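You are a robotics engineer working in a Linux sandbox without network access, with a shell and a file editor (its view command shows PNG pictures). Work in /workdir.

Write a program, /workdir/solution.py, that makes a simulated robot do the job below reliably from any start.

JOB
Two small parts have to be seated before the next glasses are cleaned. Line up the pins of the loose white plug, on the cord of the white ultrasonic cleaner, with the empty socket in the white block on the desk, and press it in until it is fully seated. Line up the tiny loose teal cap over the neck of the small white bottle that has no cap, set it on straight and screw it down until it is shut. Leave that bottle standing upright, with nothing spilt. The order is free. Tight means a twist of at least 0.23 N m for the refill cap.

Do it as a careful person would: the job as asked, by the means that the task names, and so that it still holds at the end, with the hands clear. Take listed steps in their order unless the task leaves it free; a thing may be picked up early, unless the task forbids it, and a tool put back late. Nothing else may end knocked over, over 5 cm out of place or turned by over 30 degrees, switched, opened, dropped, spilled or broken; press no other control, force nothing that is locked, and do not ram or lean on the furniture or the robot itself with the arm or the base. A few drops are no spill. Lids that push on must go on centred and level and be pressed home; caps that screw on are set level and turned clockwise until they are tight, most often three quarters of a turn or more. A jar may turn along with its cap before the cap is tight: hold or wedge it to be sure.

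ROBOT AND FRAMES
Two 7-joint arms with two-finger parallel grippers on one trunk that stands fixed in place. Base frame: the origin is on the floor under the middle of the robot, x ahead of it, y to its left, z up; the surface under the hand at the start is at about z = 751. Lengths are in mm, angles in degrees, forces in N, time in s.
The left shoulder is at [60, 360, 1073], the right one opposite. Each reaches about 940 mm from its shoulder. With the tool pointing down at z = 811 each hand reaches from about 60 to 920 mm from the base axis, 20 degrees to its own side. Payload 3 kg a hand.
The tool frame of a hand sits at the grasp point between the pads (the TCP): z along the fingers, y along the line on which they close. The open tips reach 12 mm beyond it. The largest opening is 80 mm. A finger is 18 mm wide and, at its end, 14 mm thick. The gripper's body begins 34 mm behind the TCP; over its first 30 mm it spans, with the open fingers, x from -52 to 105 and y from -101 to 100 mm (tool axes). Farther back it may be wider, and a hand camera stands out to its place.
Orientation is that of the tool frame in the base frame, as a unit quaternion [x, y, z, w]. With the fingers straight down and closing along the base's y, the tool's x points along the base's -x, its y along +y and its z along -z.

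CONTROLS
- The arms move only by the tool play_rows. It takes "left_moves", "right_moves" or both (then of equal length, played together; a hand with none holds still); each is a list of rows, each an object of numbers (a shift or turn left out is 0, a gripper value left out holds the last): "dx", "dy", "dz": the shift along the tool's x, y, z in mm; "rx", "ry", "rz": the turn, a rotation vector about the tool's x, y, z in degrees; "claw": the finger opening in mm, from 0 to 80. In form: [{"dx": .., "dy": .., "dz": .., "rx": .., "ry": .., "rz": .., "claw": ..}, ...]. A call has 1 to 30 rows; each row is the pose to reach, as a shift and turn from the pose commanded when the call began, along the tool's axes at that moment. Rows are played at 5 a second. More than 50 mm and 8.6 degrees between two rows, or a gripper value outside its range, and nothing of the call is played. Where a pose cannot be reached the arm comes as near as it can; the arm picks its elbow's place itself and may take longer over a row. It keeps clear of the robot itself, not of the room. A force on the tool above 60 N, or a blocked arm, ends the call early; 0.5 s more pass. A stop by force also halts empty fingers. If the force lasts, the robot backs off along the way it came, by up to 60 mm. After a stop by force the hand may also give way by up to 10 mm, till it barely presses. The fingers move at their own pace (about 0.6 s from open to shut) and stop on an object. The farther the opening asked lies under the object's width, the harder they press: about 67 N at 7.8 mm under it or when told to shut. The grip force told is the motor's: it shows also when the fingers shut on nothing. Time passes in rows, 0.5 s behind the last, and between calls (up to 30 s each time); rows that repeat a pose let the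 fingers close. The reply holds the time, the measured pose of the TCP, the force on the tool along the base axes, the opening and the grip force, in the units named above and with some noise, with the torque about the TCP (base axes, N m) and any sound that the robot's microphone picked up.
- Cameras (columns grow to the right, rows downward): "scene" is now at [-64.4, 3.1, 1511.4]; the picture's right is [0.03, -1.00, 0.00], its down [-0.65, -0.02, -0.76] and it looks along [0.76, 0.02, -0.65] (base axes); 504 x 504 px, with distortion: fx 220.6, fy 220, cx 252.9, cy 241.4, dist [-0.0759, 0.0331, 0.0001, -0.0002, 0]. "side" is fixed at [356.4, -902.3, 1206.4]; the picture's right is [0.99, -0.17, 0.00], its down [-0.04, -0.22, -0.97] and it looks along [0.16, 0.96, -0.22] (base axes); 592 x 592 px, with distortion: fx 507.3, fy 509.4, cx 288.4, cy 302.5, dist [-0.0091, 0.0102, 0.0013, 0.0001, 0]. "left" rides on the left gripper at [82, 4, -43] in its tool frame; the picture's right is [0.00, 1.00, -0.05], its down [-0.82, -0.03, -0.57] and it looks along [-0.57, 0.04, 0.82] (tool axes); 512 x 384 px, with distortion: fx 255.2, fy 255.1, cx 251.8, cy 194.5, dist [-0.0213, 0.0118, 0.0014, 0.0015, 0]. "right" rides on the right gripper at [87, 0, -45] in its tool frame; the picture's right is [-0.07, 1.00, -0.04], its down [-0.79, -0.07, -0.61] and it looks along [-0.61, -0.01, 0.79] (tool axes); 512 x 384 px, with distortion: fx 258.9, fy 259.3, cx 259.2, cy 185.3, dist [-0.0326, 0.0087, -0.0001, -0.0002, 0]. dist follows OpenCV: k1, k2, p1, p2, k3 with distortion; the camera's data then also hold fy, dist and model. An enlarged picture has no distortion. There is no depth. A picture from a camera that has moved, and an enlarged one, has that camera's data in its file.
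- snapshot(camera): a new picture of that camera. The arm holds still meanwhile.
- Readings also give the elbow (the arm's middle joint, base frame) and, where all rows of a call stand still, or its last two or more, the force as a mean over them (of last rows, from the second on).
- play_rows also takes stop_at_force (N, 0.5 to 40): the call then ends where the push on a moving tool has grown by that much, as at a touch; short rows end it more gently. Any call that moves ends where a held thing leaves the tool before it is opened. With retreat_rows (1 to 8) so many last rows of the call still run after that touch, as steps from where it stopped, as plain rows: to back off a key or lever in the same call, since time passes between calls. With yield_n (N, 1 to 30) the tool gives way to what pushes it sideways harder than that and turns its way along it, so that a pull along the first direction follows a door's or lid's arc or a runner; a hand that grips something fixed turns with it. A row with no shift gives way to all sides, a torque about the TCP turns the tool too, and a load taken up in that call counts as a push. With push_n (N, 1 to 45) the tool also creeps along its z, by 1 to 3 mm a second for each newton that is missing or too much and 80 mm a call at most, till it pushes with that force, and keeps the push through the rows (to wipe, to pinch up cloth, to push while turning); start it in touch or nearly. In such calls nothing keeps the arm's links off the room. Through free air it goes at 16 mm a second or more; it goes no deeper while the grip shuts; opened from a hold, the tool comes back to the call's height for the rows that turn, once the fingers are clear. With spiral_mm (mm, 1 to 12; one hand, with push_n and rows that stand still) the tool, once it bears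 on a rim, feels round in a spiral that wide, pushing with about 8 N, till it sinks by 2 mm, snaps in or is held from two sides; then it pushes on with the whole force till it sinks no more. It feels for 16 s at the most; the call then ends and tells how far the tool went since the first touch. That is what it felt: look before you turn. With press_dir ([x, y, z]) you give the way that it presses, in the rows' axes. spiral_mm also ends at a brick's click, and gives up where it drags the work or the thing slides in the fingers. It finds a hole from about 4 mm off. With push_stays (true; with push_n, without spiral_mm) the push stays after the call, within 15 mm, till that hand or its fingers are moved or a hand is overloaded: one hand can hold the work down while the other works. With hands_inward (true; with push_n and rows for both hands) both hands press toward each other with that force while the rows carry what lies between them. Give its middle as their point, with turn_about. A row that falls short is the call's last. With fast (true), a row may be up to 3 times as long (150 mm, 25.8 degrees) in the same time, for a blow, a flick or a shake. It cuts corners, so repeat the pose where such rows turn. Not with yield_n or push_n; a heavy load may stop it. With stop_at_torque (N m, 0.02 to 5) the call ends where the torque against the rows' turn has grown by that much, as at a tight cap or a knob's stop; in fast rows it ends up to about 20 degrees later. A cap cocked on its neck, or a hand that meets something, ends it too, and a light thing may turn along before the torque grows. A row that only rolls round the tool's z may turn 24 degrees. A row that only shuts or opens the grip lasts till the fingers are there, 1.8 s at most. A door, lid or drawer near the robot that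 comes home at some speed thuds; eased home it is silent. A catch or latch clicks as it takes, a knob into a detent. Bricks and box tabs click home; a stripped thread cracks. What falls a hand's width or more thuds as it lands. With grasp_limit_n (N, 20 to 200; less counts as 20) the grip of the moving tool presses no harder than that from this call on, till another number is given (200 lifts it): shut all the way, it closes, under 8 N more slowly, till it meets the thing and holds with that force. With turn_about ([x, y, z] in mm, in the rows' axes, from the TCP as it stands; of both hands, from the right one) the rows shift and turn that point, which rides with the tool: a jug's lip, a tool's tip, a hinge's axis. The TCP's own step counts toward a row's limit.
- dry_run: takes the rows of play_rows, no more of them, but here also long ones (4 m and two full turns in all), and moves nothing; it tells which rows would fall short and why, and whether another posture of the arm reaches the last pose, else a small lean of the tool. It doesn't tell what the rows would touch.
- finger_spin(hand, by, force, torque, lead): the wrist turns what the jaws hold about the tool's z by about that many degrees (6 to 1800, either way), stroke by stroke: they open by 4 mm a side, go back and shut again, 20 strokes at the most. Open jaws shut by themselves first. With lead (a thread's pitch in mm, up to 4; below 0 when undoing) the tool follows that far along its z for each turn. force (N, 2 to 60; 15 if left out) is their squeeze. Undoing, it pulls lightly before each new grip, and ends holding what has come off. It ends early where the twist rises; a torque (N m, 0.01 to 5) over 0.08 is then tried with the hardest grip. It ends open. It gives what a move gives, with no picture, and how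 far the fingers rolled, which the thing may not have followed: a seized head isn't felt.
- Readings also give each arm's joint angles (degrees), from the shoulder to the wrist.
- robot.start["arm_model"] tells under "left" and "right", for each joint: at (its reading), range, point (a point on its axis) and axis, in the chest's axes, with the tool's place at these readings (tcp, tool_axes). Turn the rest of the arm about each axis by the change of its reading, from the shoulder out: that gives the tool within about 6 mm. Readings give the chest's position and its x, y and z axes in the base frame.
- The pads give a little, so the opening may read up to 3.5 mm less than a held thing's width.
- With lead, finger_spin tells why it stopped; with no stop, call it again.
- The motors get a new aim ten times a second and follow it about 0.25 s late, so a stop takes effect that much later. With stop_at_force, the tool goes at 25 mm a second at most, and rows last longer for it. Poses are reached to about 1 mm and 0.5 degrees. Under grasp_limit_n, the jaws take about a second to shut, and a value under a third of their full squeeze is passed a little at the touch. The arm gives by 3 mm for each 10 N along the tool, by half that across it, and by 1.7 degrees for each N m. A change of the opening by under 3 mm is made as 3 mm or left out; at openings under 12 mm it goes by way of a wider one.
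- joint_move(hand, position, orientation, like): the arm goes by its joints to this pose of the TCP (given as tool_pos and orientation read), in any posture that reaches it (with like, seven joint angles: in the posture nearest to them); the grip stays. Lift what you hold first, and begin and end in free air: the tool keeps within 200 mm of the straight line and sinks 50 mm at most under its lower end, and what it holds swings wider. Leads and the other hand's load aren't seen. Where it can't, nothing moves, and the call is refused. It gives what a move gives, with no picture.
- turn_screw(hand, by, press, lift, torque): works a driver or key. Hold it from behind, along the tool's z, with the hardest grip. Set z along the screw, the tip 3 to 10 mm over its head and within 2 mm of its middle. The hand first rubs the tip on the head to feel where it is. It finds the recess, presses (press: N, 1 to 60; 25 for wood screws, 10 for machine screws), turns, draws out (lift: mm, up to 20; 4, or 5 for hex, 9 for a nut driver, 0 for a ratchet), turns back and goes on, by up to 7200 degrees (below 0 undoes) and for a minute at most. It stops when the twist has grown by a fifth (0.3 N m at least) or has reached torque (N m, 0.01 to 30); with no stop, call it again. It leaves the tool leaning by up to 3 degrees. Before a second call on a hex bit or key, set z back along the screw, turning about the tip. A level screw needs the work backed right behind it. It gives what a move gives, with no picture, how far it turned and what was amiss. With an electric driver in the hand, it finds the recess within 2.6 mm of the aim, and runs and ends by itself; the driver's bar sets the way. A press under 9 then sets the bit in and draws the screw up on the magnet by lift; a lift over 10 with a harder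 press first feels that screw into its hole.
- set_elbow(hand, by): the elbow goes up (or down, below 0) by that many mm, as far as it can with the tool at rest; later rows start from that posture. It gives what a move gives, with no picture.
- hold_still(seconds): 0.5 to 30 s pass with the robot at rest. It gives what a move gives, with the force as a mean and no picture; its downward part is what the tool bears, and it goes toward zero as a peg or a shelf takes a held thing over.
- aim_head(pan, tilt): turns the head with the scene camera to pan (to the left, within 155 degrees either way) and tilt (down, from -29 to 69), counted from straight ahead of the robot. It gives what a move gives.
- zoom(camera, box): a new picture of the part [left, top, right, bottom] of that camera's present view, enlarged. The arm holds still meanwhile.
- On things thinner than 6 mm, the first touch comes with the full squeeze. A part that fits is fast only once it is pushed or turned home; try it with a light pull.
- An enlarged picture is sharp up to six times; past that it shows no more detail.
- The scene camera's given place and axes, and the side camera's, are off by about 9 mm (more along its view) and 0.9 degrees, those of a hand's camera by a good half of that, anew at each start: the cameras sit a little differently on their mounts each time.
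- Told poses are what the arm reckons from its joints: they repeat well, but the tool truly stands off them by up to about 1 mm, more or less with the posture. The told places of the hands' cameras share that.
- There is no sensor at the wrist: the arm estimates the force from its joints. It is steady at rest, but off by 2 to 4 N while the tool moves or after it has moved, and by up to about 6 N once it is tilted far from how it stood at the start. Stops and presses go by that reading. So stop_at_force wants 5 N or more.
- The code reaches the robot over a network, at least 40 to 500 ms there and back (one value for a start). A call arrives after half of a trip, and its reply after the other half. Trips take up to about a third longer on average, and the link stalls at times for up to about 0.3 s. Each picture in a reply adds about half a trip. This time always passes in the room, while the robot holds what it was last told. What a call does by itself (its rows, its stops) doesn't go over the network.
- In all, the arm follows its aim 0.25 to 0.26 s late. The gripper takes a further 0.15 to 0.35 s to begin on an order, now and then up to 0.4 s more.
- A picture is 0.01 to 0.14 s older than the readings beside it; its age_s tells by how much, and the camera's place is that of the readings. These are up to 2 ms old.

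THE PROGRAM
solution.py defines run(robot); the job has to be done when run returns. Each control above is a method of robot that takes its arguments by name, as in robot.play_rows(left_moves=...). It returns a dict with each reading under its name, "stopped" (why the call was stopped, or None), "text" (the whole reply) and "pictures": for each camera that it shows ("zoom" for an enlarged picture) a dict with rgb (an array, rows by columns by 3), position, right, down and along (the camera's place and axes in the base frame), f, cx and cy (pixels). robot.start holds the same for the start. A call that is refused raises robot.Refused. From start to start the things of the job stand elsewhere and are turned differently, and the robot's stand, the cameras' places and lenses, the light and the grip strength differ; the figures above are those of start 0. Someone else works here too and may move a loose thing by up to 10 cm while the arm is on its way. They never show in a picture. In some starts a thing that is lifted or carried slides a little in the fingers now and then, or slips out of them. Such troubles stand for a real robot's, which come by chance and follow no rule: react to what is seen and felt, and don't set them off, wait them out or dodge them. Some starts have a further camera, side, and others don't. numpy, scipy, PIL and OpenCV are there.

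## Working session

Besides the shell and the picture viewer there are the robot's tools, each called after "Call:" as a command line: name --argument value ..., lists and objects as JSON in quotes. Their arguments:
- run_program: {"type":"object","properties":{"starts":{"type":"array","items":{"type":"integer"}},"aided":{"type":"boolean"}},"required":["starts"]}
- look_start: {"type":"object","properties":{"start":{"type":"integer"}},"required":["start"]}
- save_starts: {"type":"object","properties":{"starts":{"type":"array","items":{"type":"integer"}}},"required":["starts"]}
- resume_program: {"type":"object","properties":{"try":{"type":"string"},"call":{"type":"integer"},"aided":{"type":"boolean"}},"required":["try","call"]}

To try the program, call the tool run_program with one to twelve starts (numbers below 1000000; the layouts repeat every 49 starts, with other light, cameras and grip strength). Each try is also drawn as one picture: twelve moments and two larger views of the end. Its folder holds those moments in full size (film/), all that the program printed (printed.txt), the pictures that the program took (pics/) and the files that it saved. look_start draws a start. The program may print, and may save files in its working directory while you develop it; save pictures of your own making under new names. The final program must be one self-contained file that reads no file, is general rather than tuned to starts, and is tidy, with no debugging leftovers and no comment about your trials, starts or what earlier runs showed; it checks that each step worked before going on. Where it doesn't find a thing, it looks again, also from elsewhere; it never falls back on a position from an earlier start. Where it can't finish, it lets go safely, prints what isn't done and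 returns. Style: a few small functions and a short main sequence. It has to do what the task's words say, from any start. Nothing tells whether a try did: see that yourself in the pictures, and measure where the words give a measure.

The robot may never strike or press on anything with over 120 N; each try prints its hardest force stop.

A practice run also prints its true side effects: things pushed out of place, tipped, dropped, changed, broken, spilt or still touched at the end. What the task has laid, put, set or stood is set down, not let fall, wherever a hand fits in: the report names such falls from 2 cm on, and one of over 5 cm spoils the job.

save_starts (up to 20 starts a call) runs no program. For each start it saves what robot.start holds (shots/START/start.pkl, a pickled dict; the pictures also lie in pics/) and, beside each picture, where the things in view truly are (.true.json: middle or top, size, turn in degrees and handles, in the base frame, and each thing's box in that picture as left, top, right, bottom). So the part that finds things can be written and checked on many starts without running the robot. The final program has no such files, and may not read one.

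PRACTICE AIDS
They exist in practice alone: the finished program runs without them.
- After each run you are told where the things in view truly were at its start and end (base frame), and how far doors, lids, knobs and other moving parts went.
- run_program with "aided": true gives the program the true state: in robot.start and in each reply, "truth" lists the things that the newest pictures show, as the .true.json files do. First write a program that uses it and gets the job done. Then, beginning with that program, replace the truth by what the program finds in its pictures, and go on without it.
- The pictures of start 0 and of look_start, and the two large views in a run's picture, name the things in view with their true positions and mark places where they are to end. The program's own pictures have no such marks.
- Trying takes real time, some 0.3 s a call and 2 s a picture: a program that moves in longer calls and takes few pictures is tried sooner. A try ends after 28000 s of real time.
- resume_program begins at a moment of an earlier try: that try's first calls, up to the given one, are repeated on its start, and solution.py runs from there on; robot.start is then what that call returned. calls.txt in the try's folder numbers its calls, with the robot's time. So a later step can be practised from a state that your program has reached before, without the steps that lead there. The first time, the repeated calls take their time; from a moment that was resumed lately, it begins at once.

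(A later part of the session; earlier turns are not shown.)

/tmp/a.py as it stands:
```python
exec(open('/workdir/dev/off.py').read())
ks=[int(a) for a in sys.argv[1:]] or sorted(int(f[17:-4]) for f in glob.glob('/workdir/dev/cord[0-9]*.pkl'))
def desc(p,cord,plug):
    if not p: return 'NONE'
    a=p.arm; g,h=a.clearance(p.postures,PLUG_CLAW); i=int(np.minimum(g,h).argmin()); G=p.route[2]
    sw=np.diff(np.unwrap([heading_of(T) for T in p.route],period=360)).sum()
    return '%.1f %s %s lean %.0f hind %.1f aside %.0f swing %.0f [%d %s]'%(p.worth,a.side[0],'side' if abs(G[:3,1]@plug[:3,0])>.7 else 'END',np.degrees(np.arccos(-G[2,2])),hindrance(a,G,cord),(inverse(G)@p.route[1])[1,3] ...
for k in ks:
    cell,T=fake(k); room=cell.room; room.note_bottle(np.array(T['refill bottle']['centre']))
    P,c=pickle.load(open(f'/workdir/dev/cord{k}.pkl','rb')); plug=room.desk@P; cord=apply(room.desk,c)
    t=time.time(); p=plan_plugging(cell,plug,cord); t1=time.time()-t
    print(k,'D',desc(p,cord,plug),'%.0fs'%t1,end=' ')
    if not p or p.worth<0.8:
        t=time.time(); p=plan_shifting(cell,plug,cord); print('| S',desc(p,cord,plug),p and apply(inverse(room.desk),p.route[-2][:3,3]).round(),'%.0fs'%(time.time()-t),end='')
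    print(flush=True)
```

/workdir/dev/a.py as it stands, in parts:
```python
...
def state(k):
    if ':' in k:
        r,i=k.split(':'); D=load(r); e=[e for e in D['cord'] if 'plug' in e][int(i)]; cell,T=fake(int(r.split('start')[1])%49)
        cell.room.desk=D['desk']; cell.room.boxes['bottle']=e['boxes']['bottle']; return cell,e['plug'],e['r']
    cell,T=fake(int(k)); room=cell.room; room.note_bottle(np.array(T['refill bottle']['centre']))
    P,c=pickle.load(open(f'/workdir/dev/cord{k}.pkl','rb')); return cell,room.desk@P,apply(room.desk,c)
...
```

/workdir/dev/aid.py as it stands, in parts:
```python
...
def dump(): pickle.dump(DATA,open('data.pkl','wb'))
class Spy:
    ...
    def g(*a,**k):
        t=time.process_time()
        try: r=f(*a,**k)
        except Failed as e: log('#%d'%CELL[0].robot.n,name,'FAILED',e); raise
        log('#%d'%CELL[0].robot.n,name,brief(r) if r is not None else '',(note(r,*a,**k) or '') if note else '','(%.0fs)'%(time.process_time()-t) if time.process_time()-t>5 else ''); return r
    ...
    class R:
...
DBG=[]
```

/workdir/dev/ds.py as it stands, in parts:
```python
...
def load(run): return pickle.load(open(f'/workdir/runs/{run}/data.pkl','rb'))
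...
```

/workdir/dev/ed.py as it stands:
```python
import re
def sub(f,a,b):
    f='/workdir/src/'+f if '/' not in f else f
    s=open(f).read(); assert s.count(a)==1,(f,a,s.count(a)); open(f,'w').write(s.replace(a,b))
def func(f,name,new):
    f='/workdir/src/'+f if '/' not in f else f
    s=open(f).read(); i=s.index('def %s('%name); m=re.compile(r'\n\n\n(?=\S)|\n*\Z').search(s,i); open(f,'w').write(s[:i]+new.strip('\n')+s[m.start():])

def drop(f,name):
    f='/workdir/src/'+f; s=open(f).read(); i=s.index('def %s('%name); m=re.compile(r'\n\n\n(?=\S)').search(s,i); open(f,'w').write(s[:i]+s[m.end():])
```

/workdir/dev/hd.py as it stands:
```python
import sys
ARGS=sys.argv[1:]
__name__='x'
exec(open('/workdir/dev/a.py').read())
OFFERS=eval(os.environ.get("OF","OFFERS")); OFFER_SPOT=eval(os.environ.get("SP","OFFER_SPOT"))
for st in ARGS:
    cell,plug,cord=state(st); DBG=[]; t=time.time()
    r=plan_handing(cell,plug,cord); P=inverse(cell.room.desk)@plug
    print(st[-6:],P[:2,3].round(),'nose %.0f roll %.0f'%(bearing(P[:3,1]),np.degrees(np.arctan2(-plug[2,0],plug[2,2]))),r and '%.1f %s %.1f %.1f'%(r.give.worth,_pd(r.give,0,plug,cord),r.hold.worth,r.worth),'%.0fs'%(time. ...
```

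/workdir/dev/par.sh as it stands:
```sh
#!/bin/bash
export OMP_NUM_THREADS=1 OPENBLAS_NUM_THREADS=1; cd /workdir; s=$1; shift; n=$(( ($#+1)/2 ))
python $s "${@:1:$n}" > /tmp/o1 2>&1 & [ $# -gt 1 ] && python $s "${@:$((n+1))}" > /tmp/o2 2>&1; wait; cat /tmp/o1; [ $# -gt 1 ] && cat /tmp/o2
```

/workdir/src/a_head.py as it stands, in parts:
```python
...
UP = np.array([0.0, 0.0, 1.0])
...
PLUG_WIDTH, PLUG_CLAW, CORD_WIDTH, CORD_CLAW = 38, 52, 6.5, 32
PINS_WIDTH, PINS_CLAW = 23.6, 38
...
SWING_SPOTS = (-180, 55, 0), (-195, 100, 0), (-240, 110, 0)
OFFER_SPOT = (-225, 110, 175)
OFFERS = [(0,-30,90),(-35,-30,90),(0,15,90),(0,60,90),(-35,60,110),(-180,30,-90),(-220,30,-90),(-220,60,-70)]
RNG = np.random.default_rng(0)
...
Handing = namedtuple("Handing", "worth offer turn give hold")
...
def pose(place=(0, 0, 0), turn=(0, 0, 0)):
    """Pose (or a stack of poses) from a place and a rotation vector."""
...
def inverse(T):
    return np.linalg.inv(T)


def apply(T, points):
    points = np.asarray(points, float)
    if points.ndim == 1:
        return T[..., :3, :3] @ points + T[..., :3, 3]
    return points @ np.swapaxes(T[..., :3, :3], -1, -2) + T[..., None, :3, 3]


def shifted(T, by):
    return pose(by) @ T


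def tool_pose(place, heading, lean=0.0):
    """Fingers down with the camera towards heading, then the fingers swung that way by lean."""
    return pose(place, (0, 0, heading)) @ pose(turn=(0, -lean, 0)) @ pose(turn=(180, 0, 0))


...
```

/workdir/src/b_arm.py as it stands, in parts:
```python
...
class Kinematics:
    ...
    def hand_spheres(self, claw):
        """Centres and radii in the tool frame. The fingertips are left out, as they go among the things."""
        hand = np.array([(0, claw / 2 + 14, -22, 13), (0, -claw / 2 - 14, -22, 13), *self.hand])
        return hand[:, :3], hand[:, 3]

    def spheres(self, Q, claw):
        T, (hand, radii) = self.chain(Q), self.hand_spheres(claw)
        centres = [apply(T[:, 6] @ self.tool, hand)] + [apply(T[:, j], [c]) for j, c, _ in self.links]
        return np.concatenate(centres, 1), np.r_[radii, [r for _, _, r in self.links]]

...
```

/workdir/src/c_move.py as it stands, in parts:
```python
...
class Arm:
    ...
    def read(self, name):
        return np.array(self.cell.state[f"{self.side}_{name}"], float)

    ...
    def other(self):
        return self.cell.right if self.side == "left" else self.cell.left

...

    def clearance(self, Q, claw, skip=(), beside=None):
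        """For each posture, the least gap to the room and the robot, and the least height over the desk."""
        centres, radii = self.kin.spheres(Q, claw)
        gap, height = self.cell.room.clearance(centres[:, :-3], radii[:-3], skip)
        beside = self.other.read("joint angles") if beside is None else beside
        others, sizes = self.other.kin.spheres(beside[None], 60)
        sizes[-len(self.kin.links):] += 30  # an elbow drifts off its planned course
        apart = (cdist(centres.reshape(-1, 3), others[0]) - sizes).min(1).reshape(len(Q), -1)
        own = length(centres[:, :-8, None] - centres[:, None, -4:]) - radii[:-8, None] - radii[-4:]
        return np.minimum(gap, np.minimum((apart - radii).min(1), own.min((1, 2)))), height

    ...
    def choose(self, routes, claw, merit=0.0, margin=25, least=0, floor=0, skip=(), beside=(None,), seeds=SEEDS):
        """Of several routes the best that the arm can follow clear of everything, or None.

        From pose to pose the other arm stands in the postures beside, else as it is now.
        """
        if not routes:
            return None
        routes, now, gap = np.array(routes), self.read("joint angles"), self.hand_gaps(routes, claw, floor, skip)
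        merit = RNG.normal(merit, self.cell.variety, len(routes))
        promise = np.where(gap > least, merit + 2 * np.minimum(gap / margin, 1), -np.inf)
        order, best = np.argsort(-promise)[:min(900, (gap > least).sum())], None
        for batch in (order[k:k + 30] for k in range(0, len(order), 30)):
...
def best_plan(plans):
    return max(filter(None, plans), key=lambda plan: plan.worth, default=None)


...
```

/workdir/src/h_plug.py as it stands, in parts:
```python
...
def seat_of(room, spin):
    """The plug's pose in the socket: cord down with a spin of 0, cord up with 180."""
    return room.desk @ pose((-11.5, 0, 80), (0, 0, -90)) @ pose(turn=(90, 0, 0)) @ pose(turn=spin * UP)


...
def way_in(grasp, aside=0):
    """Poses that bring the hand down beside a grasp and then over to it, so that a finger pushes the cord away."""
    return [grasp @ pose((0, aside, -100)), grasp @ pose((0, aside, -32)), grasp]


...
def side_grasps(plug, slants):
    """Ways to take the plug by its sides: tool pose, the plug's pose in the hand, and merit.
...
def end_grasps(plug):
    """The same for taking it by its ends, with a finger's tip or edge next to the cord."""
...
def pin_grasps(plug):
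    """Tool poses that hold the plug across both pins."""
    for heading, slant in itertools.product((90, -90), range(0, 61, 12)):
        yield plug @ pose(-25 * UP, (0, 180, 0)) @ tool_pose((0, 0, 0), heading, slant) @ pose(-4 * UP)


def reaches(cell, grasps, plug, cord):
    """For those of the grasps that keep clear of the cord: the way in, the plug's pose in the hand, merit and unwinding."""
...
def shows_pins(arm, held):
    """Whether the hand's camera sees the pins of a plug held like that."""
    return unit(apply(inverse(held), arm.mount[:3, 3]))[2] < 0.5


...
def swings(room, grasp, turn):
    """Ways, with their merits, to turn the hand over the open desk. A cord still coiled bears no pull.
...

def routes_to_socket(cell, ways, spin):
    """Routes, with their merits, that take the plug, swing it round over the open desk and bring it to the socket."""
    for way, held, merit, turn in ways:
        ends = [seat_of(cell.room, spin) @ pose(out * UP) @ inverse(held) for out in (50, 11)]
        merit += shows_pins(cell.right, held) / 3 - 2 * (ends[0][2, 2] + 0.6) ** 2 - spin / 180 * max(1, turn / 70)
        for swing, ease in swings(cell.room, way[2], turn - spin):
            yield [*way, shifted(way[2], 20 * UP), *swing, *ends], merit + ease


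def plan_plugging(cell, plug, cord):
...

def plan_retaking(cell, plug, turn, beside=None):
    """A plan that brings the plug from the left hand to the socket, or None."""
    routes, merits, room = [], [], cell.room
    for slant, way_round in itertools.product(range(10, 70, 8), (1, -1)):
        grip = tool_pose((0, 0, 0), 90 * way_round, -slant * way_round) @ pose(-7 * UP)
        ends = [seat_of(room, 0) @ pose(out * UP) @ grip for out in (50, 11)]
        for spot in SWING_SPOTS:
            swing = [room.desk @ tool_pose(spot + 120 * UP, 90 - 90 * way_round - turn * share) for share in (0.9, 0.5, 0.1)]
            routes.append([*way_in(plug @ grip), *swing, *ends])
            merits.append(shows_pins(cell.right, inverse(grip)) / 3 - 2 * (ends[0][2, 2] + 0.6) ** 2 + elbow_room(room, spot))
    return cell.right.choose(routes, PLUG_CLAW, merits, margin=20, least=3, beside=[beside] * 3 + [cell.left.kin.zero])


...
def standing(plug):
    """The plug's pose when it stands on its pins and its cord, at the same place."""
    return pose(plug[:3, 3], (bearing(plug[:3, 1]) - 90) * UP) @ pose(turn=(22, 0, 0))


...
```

```bash
cd /workdir && cat > /tmp/of.py <<'E'
import sys
ARGS=sys.argv[1:]
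__name__='x'
exec(open('/workdir/dev/a.py').read())
I=np.eye(4)
rl=lambda g:np.degrees(np.arctan2(-g[0,2],-g[2,2]))
fam={n:[g for g,_,m in end_grasps(I) if abs(rl(g)-n)<7 and m>-2] for n in (-78,-42,42,78)}
fam['U+']=[g for g,_,m in side_grasps(I,(20,)) if m==0]; fam['U-']=[g for g,_,m in side_grasps(I,(-20,)) if m==0]
T3=[tool_pose((0,0,0),90*w,-s*w)@pose(-7*UP) for w,S in ((1,(26,34,42,50,58)),(-1,(42,50,58))) for s in S]
for st in ARGS:
    cell,plug,cord=state(st); room=cell.room; R={}
    for heading,pitch,roll in itertools.product(range(-270,90,30),(-30,0,30,60),range(-180,180,30)):
        SP=(-260-30*np.cos(np.radians(heading+180)),120,200)
        offer = room.desk @ pose(SP, (heading - 90) * UP) @ pose(turn=(pitch, 0, 0)) @ pose(turn=(0, roll, 0))
        if -offer[:3,2]@(-.6,.7,.3)<-0.1 or offer[2,2]<-.6: continue
        hold=cell.left.choose([way_in(g)[::2] for g in pin_grasps(offer)],38,least=5)
        take=hold and cell.right.choose([way_in(offer@g)[::2] for g in T3],52,least=5,beside=hold.postures[-1:])
        if take:
            f=[cell.right.choose([way_in(offer@g)[::2] for g in G],52,least=5,beside=hold.postures[-1:]) for G in fam.values()]
            R[heading,pitch,roll]=[p.worth if p else -1 for p in (hold,take,*f)]
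    pickle.dump(R,open('/tmp/of_%s.pkl'%st[-5:-2],'wb'))
E
time dev/par.sh /tmp/of.py 081_start379:0 081_start376:3; python - <<'E'
import pickle,numpy as np
A,B=[pickle.load(open('/tmp/of_%d.pkl'%k,'rb')) for k in (379,376)]
print('offer hold take | -78 -42 42 78 U+ U-')
for k in A:
    if k in B:
        m=np.minimum(A[k],B[k])
        if m[0]>1.5 and m[1]>1.8: print('%5d %4d %5d '%k,' '.join('%4.1f'%v if v>-1 else '   -' for v in m))
E
```

```text
offer hold take | -78 -42 42 78 U+ U-
 -270   60     0   2.5  1.8  1.5  1.8    -    -  2.6  2.6
 -240   60     0   2.4  1.9  0.7  2.3    -    -  2.7    -
 -210    0  -120   2.4  2.3    -    -  2.3  2.4    -    -
 -210   30   -90   2.4  2.4    -    -  2.6  2.5    -  2.5
 -210   30    30   2.2  2.7  2.0  2.8    -    -  1.9    -
 -210   60   -30   2.1  1.9  1.6  2.3    -    -  2.6    -
 -210   60    30   2.2  2.7  1.8    -    -    -    -    -
 -210   60    60   2.4  2.5    -    -    -    -    -    -
 -180  -30   -90   2.6  2.4    -    -  2.5  2.5  2.5  2.6
 -180    0  -120   2.7  2.1    -    -  2.6  2.4    -    -
 -180    0   -90   2.3  2.4    -    -  2.6  2.4  2.5  2.6
 -180   30   -90   2.4  2.5    -    -  2.6  2.5  2.5  2.6
 -180   30   -30   1.5  2.8  2.0  2.6    -    -  2.8    -
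 -180   30     0   1.7  2.8  2.1  2.6    -    -  2.8    -
 -180   60   -90   2.6  1.8    -  2.2    -    -  2.5  2.6
 -180   60   -60   2.2  1.8  1.7  2.3    -    -  2.6    -
 -150  -30   -90   2.7  2.5    -    -  2.4  1.9  2.6    -
 -150  -30   -60   2.0  2.5    -  0.9  2.7  2.2  2.5    -
 -150    0  -120   2.6  2.4    -    -    -  1.7    -    -
 -150    0   -90   2.4  1.8    -    -  2.2  2.1  2.6    -
 -150   30  -120   2.6  2.5    -    -    -    -  2.5    -
 -150   30   -60   2.4  1.9    -  2.0    -    -  2.6    -
 -150   30   -30   1.6  2.0  1.9    -    -    -  2.7    -
 -150   60   -90   2.6  1.8    -  2.3    -    -  2.5    -
 -150   60   -30   2.4  1.9  1.9    -    -    -    -    -
 -150   60     0   2.4  1.9  1.0    -    -    -    -    -
 -120  -30   -90   2.6  2.6    -    -  1.6  1.9    -    -
 -120  -30   -60   2.6  2.6    -    -  2.5  2.0    -    -
 -120    0  -120   2.6  2.5    -    -    -  1.9    -    -
 -120   30   -30   2.3  2.0    -    -  2.4  1.9  2.7    -
 -120   60  -120   2.7  1.8    -    -    -    -  2.5    -
  -90  -30   -60   2.4  1.9    -    -  2.2  1.9    -    -
  -90  -30   -30   2.4  2.6    -    -  2.5  1.4    -    -
  -90    0  -120   2.6  2.3    -    -    -    -    -    -
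  -60    0   120   1.7  2.5  1.7    -    -    -    -    -
  -30  -30    90   2.4  2.5  1.9  2.6    -    -  2.5    -
  -30    0    90   2.2  2.6  2.1  2.3    -    -  2.5  1.3
  -30    0   120   2.4  2.3  1.8  2.2    -    -    -    -
  -30   30   120   2.6  2.5  1.9  2.4    -    -  2.5    -
  -30   60   120   2.6  2.6  1.0  2.3    -    -  2.6    -
    0   60    90   2.5  1.9  1.3  2.4    -    -  2.6  2.5
   60   60    30   2.6  1.8  1.7  2.2    -    -  2.7  2.6
real	0m16.117s
user	0m30.682s
sys	0m0.389s
```

```bash
cd /workdir && python - <<'E'
exec(open('dev/ed.py').read())
func('h_plug.py','routes_to_socket','''
def routes_to_socket(cell, ways, spin):
    """Routes, with their merits, that take the plug, swing it round over the open desk and bring it to the socket."""
    for way, held, merit, turn in ways:
        ends = [seat_of(cell.room, spin) @ pose(out * UP) @ inverse(held) for out in (50, 11)]
        merit += shows_pins(cell.right, held) / 3 - 2 * (ends[0][2, 2] + 0.6) ** 2 - spin / 180 * max(1, turn / 70)
        for swing, ease in swings(cell.room, standing(way[2] @ held) @ inverse(held), turn - spin):
            yield [*way, shifted(way[2], 20 * UP), *swing, *ends], merit + ease
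''')
func('h_plug.py','plan_retaking','''
def plan_retaking(cell, plug, turn, beside=None):
    """A plan that brings the plug from the left hand to the socket, or None."""
    ways = [(way_in(plug @ grip), held, 0, turn) for grip, held, merit in side_grasps(np.eye(4), (26, 34, 42, 50, 58)) if not merit]
    routes, merits = zip(*routes_to_socket(cell, ways, 0))
    return cell.right.choose(routes, 44, merits, margin=20, least=3, beside=[beside] * 3 + [cell.left.kin.zero])
''')
sub('h_plug.py','@ pose(turn=(0, roll, 0))\n        routes','@ pose((0, 30, 0), (0, roll, 0))\n        routes')
sub('a_head.py','OFFER_SPOT = (-225, 110, 175)\nOFFERS = [(0,-30,90),(-35,-30,90),(0,15,90),(0,60,90),(-35,60,110),(-180,30,-90),(-220,30,-90),(-220,60,-70)]','OFFER_SPOT = (-260, 120, 185)\nOFFERS = (-195, 35, 0), (-210, 35, 30), (-180, 35, -30), (-190, 15, -90), (-180, -30, -90), (-30, 0, 90)')
E
S="081_start405:0 081_start405:1 081_start405:2 081_start420:0 081_start420:2 081_start417:0 081_start417:1 081_start376:3 081_start376:4 081_start379:0 081_start379:1 081_start379:2"; V=1 dev/par.sh dev/hd.py $S
```

```text
t405:0 [-164.  162.] nose 50 roll 0 1.7 {side l17 r4 h0.6 a0 w103} 2.2 2.0 18s 
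    1.7 2.2 2.6 | 0.4 2.3 2.5 | 1.7 1.9 2.7 | 1.3 2.1 1.9 | -3.6 1.1 1.7 | -0.2 1.7 2.4
t405:1 [-174.  136.] nose 64 roll 70 1.2 {END l26 r-96 h0.0 a-0 w101} 0.7 0.0 4s 
    1.2 0.7 2.6 | 1.2 0.8 2.5 | 0.8 - - | - - - | - - - | 0.8 - -
t405:2 [-191.   47.] nose 174 roll 71 1.5 {END l25 r-96 h0.0 a0 w-9} 0.7 0.4 5s 
    1.5 0.7 2.6 | 1.5 0.8 2.5 | 1.2 - - | - - - | - - - | 1.1 - -
t420:0 [-119.  173.] nose 62 roll 0 0.6 {side l25 r-5 h0.1 a-0 w30} 1.8 -0.4 9s 
    -0.4 2.0 1.9 | -1.5 1.8 - | -0.5 1.4 2.6 | 0.6 1.8 1.8 | -1.0 2.0 1.8 | -1.1 2.2 2.5
t420:2 [-152.  151.] nose 100 roll 60 -0.1 {END l26 r-84 h0.0 a-0 w230} 1.6 -0.5 5s 
    0.3 1.3 1.9 | 0.8 - - | 0.2 0.4 2.6 | - - - | - - - | -0.1 1.6 2.5
t417:0 [-190.  132.] nose 81 roll 44 0.6 {END l25 r-36 h0.0 a0 w249} 1.9 0.5 4s 
    1.0 - - | 1.1 1.5 - | 1.0 - - | - - - | - - - | 0.6 1.9 2.5
t417:1 [-180.   98.] nose 106 roll 68 None 4s 
    1.4 - - | 1.4 0.7 - | 0.9 - - | - - - | - - - | 0.7 - -
t376:3 [-142.   70.] nose -68 roll -70 None 12s 
    - - - | - - - | - - - | 1.1 - - | 1.2 - - | - - -
t376:4 [-192.   58.] nose -82 roll -90 None 12s 
    - - - | - - - | - - - | 1.3 - - | 1.3 - - | - - -
t379:0 [-238.  173.] nose 41 roll 69 0.8 {END l21 r-48 h0.0 a0 w124} 2.2 0.9 6s 
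    0.8 2.2 2.5 | 0.8 2.2 2.4 | 0.7 1.6 2.5 | - - - | - - - | 0.3 1.6 2.5
t379:1 [-193.   33.] nose 177 roll 71 1.2 {END l35 r-36 h0.0 a0 w3} 1.8 1.1 6s 
    1.5 0.7 2.5 | 1.5 0.7 2.4 | 1.2 1.8 2.7 | - - - | - - - | 1.1 - -
t379:2 [-245.   72.] nose 156 roll 70 1.2 {END l34 r-36 h0.0 a0 w24} 1.8 1.1 5s 
    1.5 0.7 2.5 | 1.5 0.7 2.4 | 1.2 1.8 2.7 | - - - | - - - | 0.9 - -
```

```bash
cd /workdir && python - <<'E'
exec(open('dev/ed.py').read())
func('h_plug.py','plan_handing','''
def plan_handing(cell, plug, cord):
    """Where the right hand can hold the plug up for the left, with the plans for both; or None."""
    room, found, hand = cell.room, [], cell.right.kin.hand
    grasps = [(grasp, held, merit) for grasp, held, merit in (*side_grasps(plug, range(0, 360, 10)), *end_grasps(plug))
              if (apply(inverse(held), hand[:, :3])[:, 2] - hand[:, 3]).min() > -25]
    grasps = sorted(reaches(cell, grasps, plug, cord), key=lambda grasp: -grasp[2])[:30]
    for heading, pitch, roll in OFFERS:
        offer = room.desk @ pose(OFFER_SPOT, (heading - 90) * UP) @ pose(turn=(pitch, 0, 0)) @ pose((0, 30, 0), (0, roll, 0))
        routes, merits = [], []
        for way, held, merit, turn in grasps:
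            for swing, ease in swings(room, way[2], turn + heading):
                routes.append([*way, shifted(way[2], 20 * UP), *swing, *way_in(offer @ inverse(held))[::-2]])
                merits.append(merit + ease)
        give = cell.right.choose(routes, 44, merits, margin=20, least=3)
        holds = [way_in(grasp) for grasp in pin_grasps(offer)]
        hold = give and cell.left.choose(holds, PINS_CLAW, least=5, beside=[give.postures[-2]])
        if take := hold and plan_retaking(cell, offer, -heading, hold.postures[-1]):
            found.append(Handing(give.worth + hold.worth + take.worth - 4.5, offer, -heading, give, hold))
        DBG.append((heading, pitch, roll, [p and round(float(p.worth), 1) for p in (give, hold, take)]))  # DEBUG
    return best_plan(found)
''')
E
S="081_start405:0 081_start405:1 081_start405:2 081_start420:0 081_start420:2 081_start417:0 081_start417:1 081_start376:3 081_start376:4 081_start379:0 081_start379:1 081_start379:2"; V=1 dev/par.sh dev/hd.py $S
```

```text
t405:0 [-164.  162.] nose 50 roll 0 1.7 {side l17 r4 h0.6 a0 w103} 2.2 2.0 18s 
    1.7 2.2 2.6 | 0.4 2.3 2.5 | 1.7 1.9 2.7 | 1.3 2.1 1.9 | -3.6 1.1 1.7 | -0.2 1.7 2.4
t405:1 [-174.  136.] nose 64 roll 70 None 0s 
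    - - - | - - - | - - - | - - - | - - - | - - -
t405:2 [-191.   47.] nose 174 roll 71 -1.0 {END l35 r-36 h0.2 a-0 w-9} 2.2 -0.6 4s 
    -1.0 2.2 2.6 | -1.3 2.3 2.5 | -0.9 1.9 2.7 | - - - | - - - | -1.3 1.7 2.4
t420:0 [-119.  173.] nose 62 roll 0 0.6 {side l25 r-5 h0.1 a-0 w30} 1.8 -0.4 8s 
    -0.4 2.0 1.9 | -1.5 1.8 - | -0.5 1.4 2.6 | 0.6 1.8 1.8 | -1.0 2.0 1.8 | -1.1 2.2 2.5
t420:2 [-152.  151.] nose 100 roll 60 None 0s 
    - - - | - - - | - - - | - - - | - - - | - - -
t417:0 [-190.  132.] nose 81 roll 44 -5.1 {side l32 r-32 h0.7 a-0 w261} 2.3 -4.8 10s 
    -0.6 - - | 0.3 1.5 - | -4.2 - - | -7.3 1.8 1.9 | -3.9 1.2 1.9 | -5.1 2.3 2.5
t417:1 [-180.   98.] nose 106 roll 68 None 0s 
    - - - | - - - | - - - | - - - | - - - | - - -
t376:3 [-142.   70.] nose -68 roll -70 None 0s 
    - - - | - - - | - - - | - - - | - - - | - - -
t376:4 [-192.   58.] nose -82 roll -90 None 0s 
    - - - | - - - | - - - | - - - | - - - | - - -
t379:0 [-238.  173.] nose 41 roll 69 0.4 {END l21 r-48 h0.0 a0 w109} 2.2 0.7 6s 
    -0.3 2.2 2.5 | 0.4 2.2 2.5 | - - - | - - - | - - - | - - -
t379:1 [-193.   33.] nose 177 roll 71 0.6 {END l47 r-24 h0.0 a0 w-27} 2.2 0.9 6s 
    0.1 2.2 2.5 | 0.6 2.2 2.5 | 0.8 1.8 2.7 | - - - | - - - | 0.2 1.7 2.5
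t379:2 [-245.   72.] nose 156 roll 70 0.1 {END l22 r-48 h0.0 a0 w-6} 2.2 0.4 3s 
    - - - | 0.1 2.2 2.5 | - - - | - - - | - - - | - - -
```

```bash
cd /workdir && python - <<'E'
exec(open('dev/ed.py').read())
sub('h_plug.py','''    room, found, hand = cell.room, [], cell.right.kin.hand
    grasps = [(grasp, held, merit) for grasp, held, merit in (*side_grasps(plug, range(0, 360, 10)), *end_grasps(plug))
              if (apply(inverse(held), hand[:, :3])[:, 2] - hand[:, 3]).min() > -25]
''','''    room, found, hand = cell.room, [], cell.right.kin.hand
    grasps = [(grasp, held, merit + min(0, 25 + min(apply(inverse(held), hand[:, :3])[:, 2] - hand[:, 3])) / 15)
              for grasp, held, merit in (*side_grasps(plug, range(0, 360, 10)), *end_grasps(plug))]
''')
E
S="081_start405:0 081_start405:1 081_start405:2 081_start420:0 081_start420:2 081_start417:0 081_start417:1 081_start376:3 081_start376:4 081_start379:0 081_start379:1 081_start379:2"; V=1 dev/par.sh dev/hd.py $S
```

```text
t405:0 [-164.  162.] nose 50 roll 0 1.7 {side l17 r4 h0.6 a0 w103} 2.2 2.0 17s 
    1.7 2.2 2.6 | 0.4 2.3 2.5 | 1.7 1.9 2.7 | 1.3 2.1 1.9 | -3.6 1.1 1.7 | -0.2 1.7 2.4
t405:1 [-174.  136.] nose 64 roll 70 -1.4 {END l10 r-60 h0.0 a0 w101} 1.8 -1.5 7s 
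    -1.4 1.8 2.6 | -0.9 1.0 2.5 | -3.9 - - | - - - | - - - | -4.3 1.7 2.4
t405:2 [-191.   47.] nose 174 roll 71 0.3 {END l1 r-72 h0.0 a0 w6} 1.8 0.3 4s 
    0.2 1.9 2.6 | -0.1 2.2 2.5 | 0.3 1.8 2.7 | - - - | - - - | -0.1 1.7 2.4
t420:0 [-119.  173.] nose 62 roll 0 0.6 {side l25 r-5 h0.1 a-0 w30} 1.8 -0.4 8s 
    -0.4 2.0 1.9 | -1.5 1.8 - | -0.5 1.4 2.6 | 0.6 1.8 1.8 | -1.0 2.0 1.8 | -1.1 2.2 2.5
t420:2 [-152.  151.] nose 100 roll 60 -5.1 {END^ l15 r-72 h0.0 a0 w230} 1.1 -5.9 10s 
    -4.7 1.2 1.9 | -1.0 1.4 - | -4.6 0.2 2.6 | - - - | - - - | -5.1 1.1 2.5
t417:0 [-190.  132.] nose 81 roll 44 -0.0 {END l25 r-36 h0.0 a0 w249} 1.9 -0.1 5s 
    0.4 - - | 0.5 1.5 - | 0.4 - - | - - - | -3.9 1.2 1.9 | -0.0 1.9 2.5
t417:1 [-180.   98.] nose 106 roll 68 -4.3 {END l4 r-72 h0.0 a0 w224} 1.6 -4.8 8s 
    -1.3 - - | -0.4 1.3 - | -3.9 - - | - - - | - - - | -4.3 1.6 2.5
t376:3 [-142.   70.] nose -68 roll -70 -1.6 {END^ l2 r72 h0.0 a0 w-112} 1.1 -3.5 13s 
    - - - | - - - | - - - | -1.6 0.8 1.7 | -1.6 1.1 1.4 | - - -
t376:4 [-192.   58.] nose -82 roll -90 -0.6 {END^ l6 r84 h0.0 a-0 w-98} 1.1 -2.5 12s 
    - - - | - - - | - - - | -0.6 0.9 1.7 | -0.6 1.1 1.4 | - - -
t379:0 [-238.  173.] nose 41 roll 69 0.4 {END l21 r-48 h0.0 a0 w109} 2.2 0.7 9s 
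    -0.3 2.2 2.5 | 0.4 2.2 2.5 | -1.5 1.8 2.7 | - - - | - - - | -1.9 1.7 2.5
t379:1 [-193.   33.] nose 177 roll 71 0.6 {END l47 r-24 h0.0 a0 w-27} 2.2 0.9 6s 
    0.5 2.2 2.5 | 0.6 2.2 2.5 | 0.8 1.8 2.7 | - - - | - - - | 0.2 1.7 2.5
t379:2 [-245.   72.] nose 156 roll 70 0.5 {END l34 r-36 h0.0 a0 w-6} 2.2 0.8 4s 
    0.5 2.2 2.5 | 0.5 2.2 2.5 | 0.5 1.8 2.7 | - - - | - - - | 0.0 1.7 2.5
```

```bash
cd /workdir && python - <<'E'
exec(open('dev/ed.py').read())
sub('c_move.py','''    def clearance(self, Q, claw, skip=(), beside=None):
''','''    def apart(self, centres, radii, beside):
        """For each set of spheres, the least gap to the other arm in the posture beside, or else as it is now."""
        others, sizes = self.other.kin.spheres((self.other.read("joint angles") if beside is None else beside)[None], 60)
        sizes[-len(self.kin.links):] += 30  # an elbow drifts off its planned course
        return ((cdist(centres.reshape(-1, 3), others[0]) - sizes).min(1).reshape(-1, len(radii)) - radii).min(1)

    def clearance(self, Q, claw, skip=(), beside=None):
''')
sub('c_move.py','''        beside = self.other.read("joint angles") if beside is None else beside
        others, sizes = self.other.kin.spheres(beside[None], 60)
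        sizes[-len(self.kin.links):] += 30  # an elbow drifts off its planned course
        apart = (cdist(centres.reshape(-1, 3), others[0]) - sizes).min(1).reshape(len(Q), -1)
''','')
sub('c_move.py','(apart - radii).min(1), own','self.apart(centres, radii, beside), own')
sub('c_move.py','From pose to pose the other arm stands in the postures beside, else as it is now.','beside tells the posture of the other arm, pose by pose.')
func('h_plug.py','plan_handing','''
def plan_giving(cell, ways, offer, heading, beside):
    """A plan that brings the plug from the desk up to the left hand and draws back, or None."""
    routes, merits, (hand, radii) = [], [], cell.right.kin.hand_spheres(PLUG_CLAW)
    for way, held, merit, turn in ways:
        away, _, holding = way_in(offer @ inverse(held))
        if len(routes) < 500 and cell.right.apart(apply(holding, hand), radii, beside) > 8:
            for swing, ease in swings(cell.room, way[2], turn + heading):
                routes.append([*way, shifted(way[2], 20 * UP), *swing, holding, away])
                merits.append(merit + ease)
    return cell.right.choose(routes, 44, merits, margin=20, least=3, beside=[None] * 9 + [beside])


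def plan_handing(cell, plug, cord):
    """Where the right hand can hold the plug up for the left, with the plans for both; or None."""
    ways = reaches(cell, (*side_grasps(plug, range(0, 360, 10)), *end_grasps(plug)), plug, cord)
    ways, found = sorted(ways, key=lambda way: -way[2]), []
    for spot, (heading, pitch, roll) in itertools.product(OFFER_SPOTS, OFFERS):
        offer = cell.room.desk @ pose(spot, (heading - 90) * UP) @ pose(turn=(pitch, 0, 0)) @ pose((0, 30, 0), (0, roll, 0))
        hold = cell.left.choose([way_in(grasp) for grasp in pin_grasps(offer)], PINS_CLAW, -(np.arange(12) % 6 / 6) ** 2, least=5)
        take = hold and plan_retaking(cell, offer, -heading, hold.postures[-1])
        if give := take and plan_giving(cell, ways, offer, heading, hold.postures[-1]):
            found.append(Handing(give.worth + hold.worth + take.worth - 4.5, offer, -heading, give, hold))
        DBG.append((heading, pitch, roll, [p and round(float(p.worth), 1) for p in (hold, take, give)]))  # DEBUG
    return best_plan(found)
''')
sub('a_head.py','OFFER_SPOT = (-260, 120, 185)','OFFER_SPOTS = (-260, 120, 185), (-240, 140, 250), (-200, 50, 170)')
s=open('/workdir/dev/hd.py').read().replace('OFFER_SPOT','OFFER_SPOTS').replace("""' | '.join(' '.join('-' if w is None else str(w) for w in d[3]) for d in DBG)""","""'\\n    '.join('|'.join(' '.join('   -' if w is None else '%4.1f'%w for w in d[3]) for d in DBG[i:i+len(OFFERS)]) for i in range(0,len(DBG),len(OFFERS)))"""); open('/workdir/dev/hd.py','w').write(s)
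E
S="081_start405:0 081_start405:1 081_start420:0 081_start420:2 081_start417:0 081_start417:1 081_start376:3 081_start379:0"; V=1 dev/par.sh dev/hd.py $S
```

```text
t405:0 [-164.  162.] nose 50 roll 0 1.6 {side l7 r-0 h0.5 a-0 w115} 1.9 1.6 48s 
     1.7  2.6  1.7| 2.0  2.5  0.3| 1.6  2.7  1.7| 1.7  1.9  1.3| 1.0  1.7    -| 1.0  2.4    -
     1.9  2.6  1.6| 2.2  2.5    -| 1.6  2.7  1.7| 2.6  1.9  1.4| 2.6  2.1    -| 1.5  1.9    -
     1.7  2.7  1.6| 2.0  2.5    -| 1.6  2.7  0.2| 1.7  2.2  0.9|   -    -    -| 1.1  2.3    -
t405:1 [-174.  136.] nose 64 roll 70 0.5 {END l14 r-84 h0.0 a0 w86} 2.2 0.6 18s 
     1.7  2.6 -0.8| 2.0  2.5 -0.9| 1.6  2.7    -| 1.7  1.9    -| 1.0  1.7    -| 1.0  2.4  0.4
     1.9  2.6 -1.0| 2.2  2.5  0.5| 1.6  2.7    -| 2.6  1.9    -| 2.6  2.1    -| 1.5  1.9  0.4
     1.7  2.7 -0.8| 2.0  2.5 -0.9| 1.6  2.7    -| 1.7  2.2    -|   -    -    -| 1.1  2.3  0.1
t420:0 [-119.  173.] nose 62 roll 0 0.8 {side l25 r-5 h0.1 a-0 w30} 2.6 0.6 20s 
     1.5  2.5 -0.4| 1.1    -    -| 1.0  2.7 -0.5| 1.7  1.8  0.6| 1.9  1.8 -1.4| 1.6  2.5 -1.1
     1.9  2.6 -0.4| 2.0    -    -| 1.5  2.7 -0.5| 2.6  1.8  0.8| 2.6  2.2 -0.5| 1.4  1.9 -0.9
     1.5  1.9    -| 1.5    -    -| 0.6  2.0    -| 1.8  1.9  0.6|   -    -    -| 1.5  2.4 -1.7
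t420:2 [-152.  151.] nose 100 roll 60 0.3 {END l26 r-84 h0.0 a-0 w65} 1.5 -0.2 15s 
     1.5  2.5  0.3| 1.1    -    -| 1.0  2.7    -| 1.7  1.8    -| 1.9  1.8    -| 1.6  2.5 -0.1
     1.9  2.6 -1.3| 2.0    -    -| 1.5  2.7    -| 2.6  1.8    -| 2.6  2.2    -| 1.4  1.9 -0.1
     1.5  1.9  0.3| 1.5    -    -| 0.6  2.0  0.2| 1.8  1.9    -|   -    -    -| 1.5  2.4 -0.1
t417:0 [-190.  132.] nose 81 roll 44 0.6 {END l25 r-36 h0.0 a0 w249} 1.6 0.2 12s 
       -    -    -| 1.2    -    -|   -    -    -| 1.8  1.9    -| 1.1  1.9    -| 1.6  2.5  0.6
     1.0  1.6  1.0| 2.0    -    -| 0.8  2.7  1.0| 2.6  1.9    -| 2.6  2.2    -| 1.2  1.9  0.5
     1.5  2.2  0.9| 1.5    -    -|-0.2  2.4  1.0| 1.2  2.2    -|   -    -    -| 1.5  2.4  0.1
t417:1 [-180.   98.] nose 106 roll 68 1.0 {END l16 r-84 h0.0 a0 w59} 1.5 0.2 14s 
       -    -    -| 1.2    -    -|   -    -    -| 1.8  1.9    -| 1.1  1.9    -| 1.6  2.5  0.5
     1.0  1.6  1.0| 2.0    -    -| 0.8  2.7    -| 2.6  1.9    -| 2.6  2.2    -| 1.2  1.9  0.4
     1.5  2.2  1.0| 1.5    -    -|-0.2  2.4  0.6| 1.2  2.2    -|   -    -    -| 1.5  2.4  0.1
t376:3 [-142.   70.] nose -68 roll -70 -0.1 {END l2 r72 h0.0 a0 w-122} 2.6 -0.1 13s 
     1.8  2.5    -| 2.0  2.5    -| 1.7  2.7    -| 1.8  1.7 -0.1| 1.0  1.4    -| 1.5  2.4    -
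     2.0  2.6    -| 2.2  2.4    -| 1.6  2.7    -| 2.6  1.9 -0.1| 2.6  1.5 -0.1| 1.4  1.9    -
     1.8  2.5    -| 2.0  2.5    -| 1.6  2.7    -| 1.5  2.1    -|   -    -    -| 1.5  2.0    -
t379:0 [-238.  173.] nose 41 roll 69 0.8 {END l21 r-48 h0.0 a0 w109} 2.1 0.9 18s 
     1.7  2.5  0.8| 2.0  2.5  0.8| 1.5  2.7  0.7| 1.9  1.9    -| 1.0  1.8    -| 1.0  2.5  0.3
     1.9  2.6  0.8| 2.1  2.4  0.8| 1.5  2.7  0.7| 2.6  2.1    -| 2.6  2.2    -| 1.1  1.9  0.3
     1.6  2.5  0.8| 1.8  2.4  0.6| 1.2  2.7  0.7| 1.6  2.0    -|   -    -    -|   -    -    -
```

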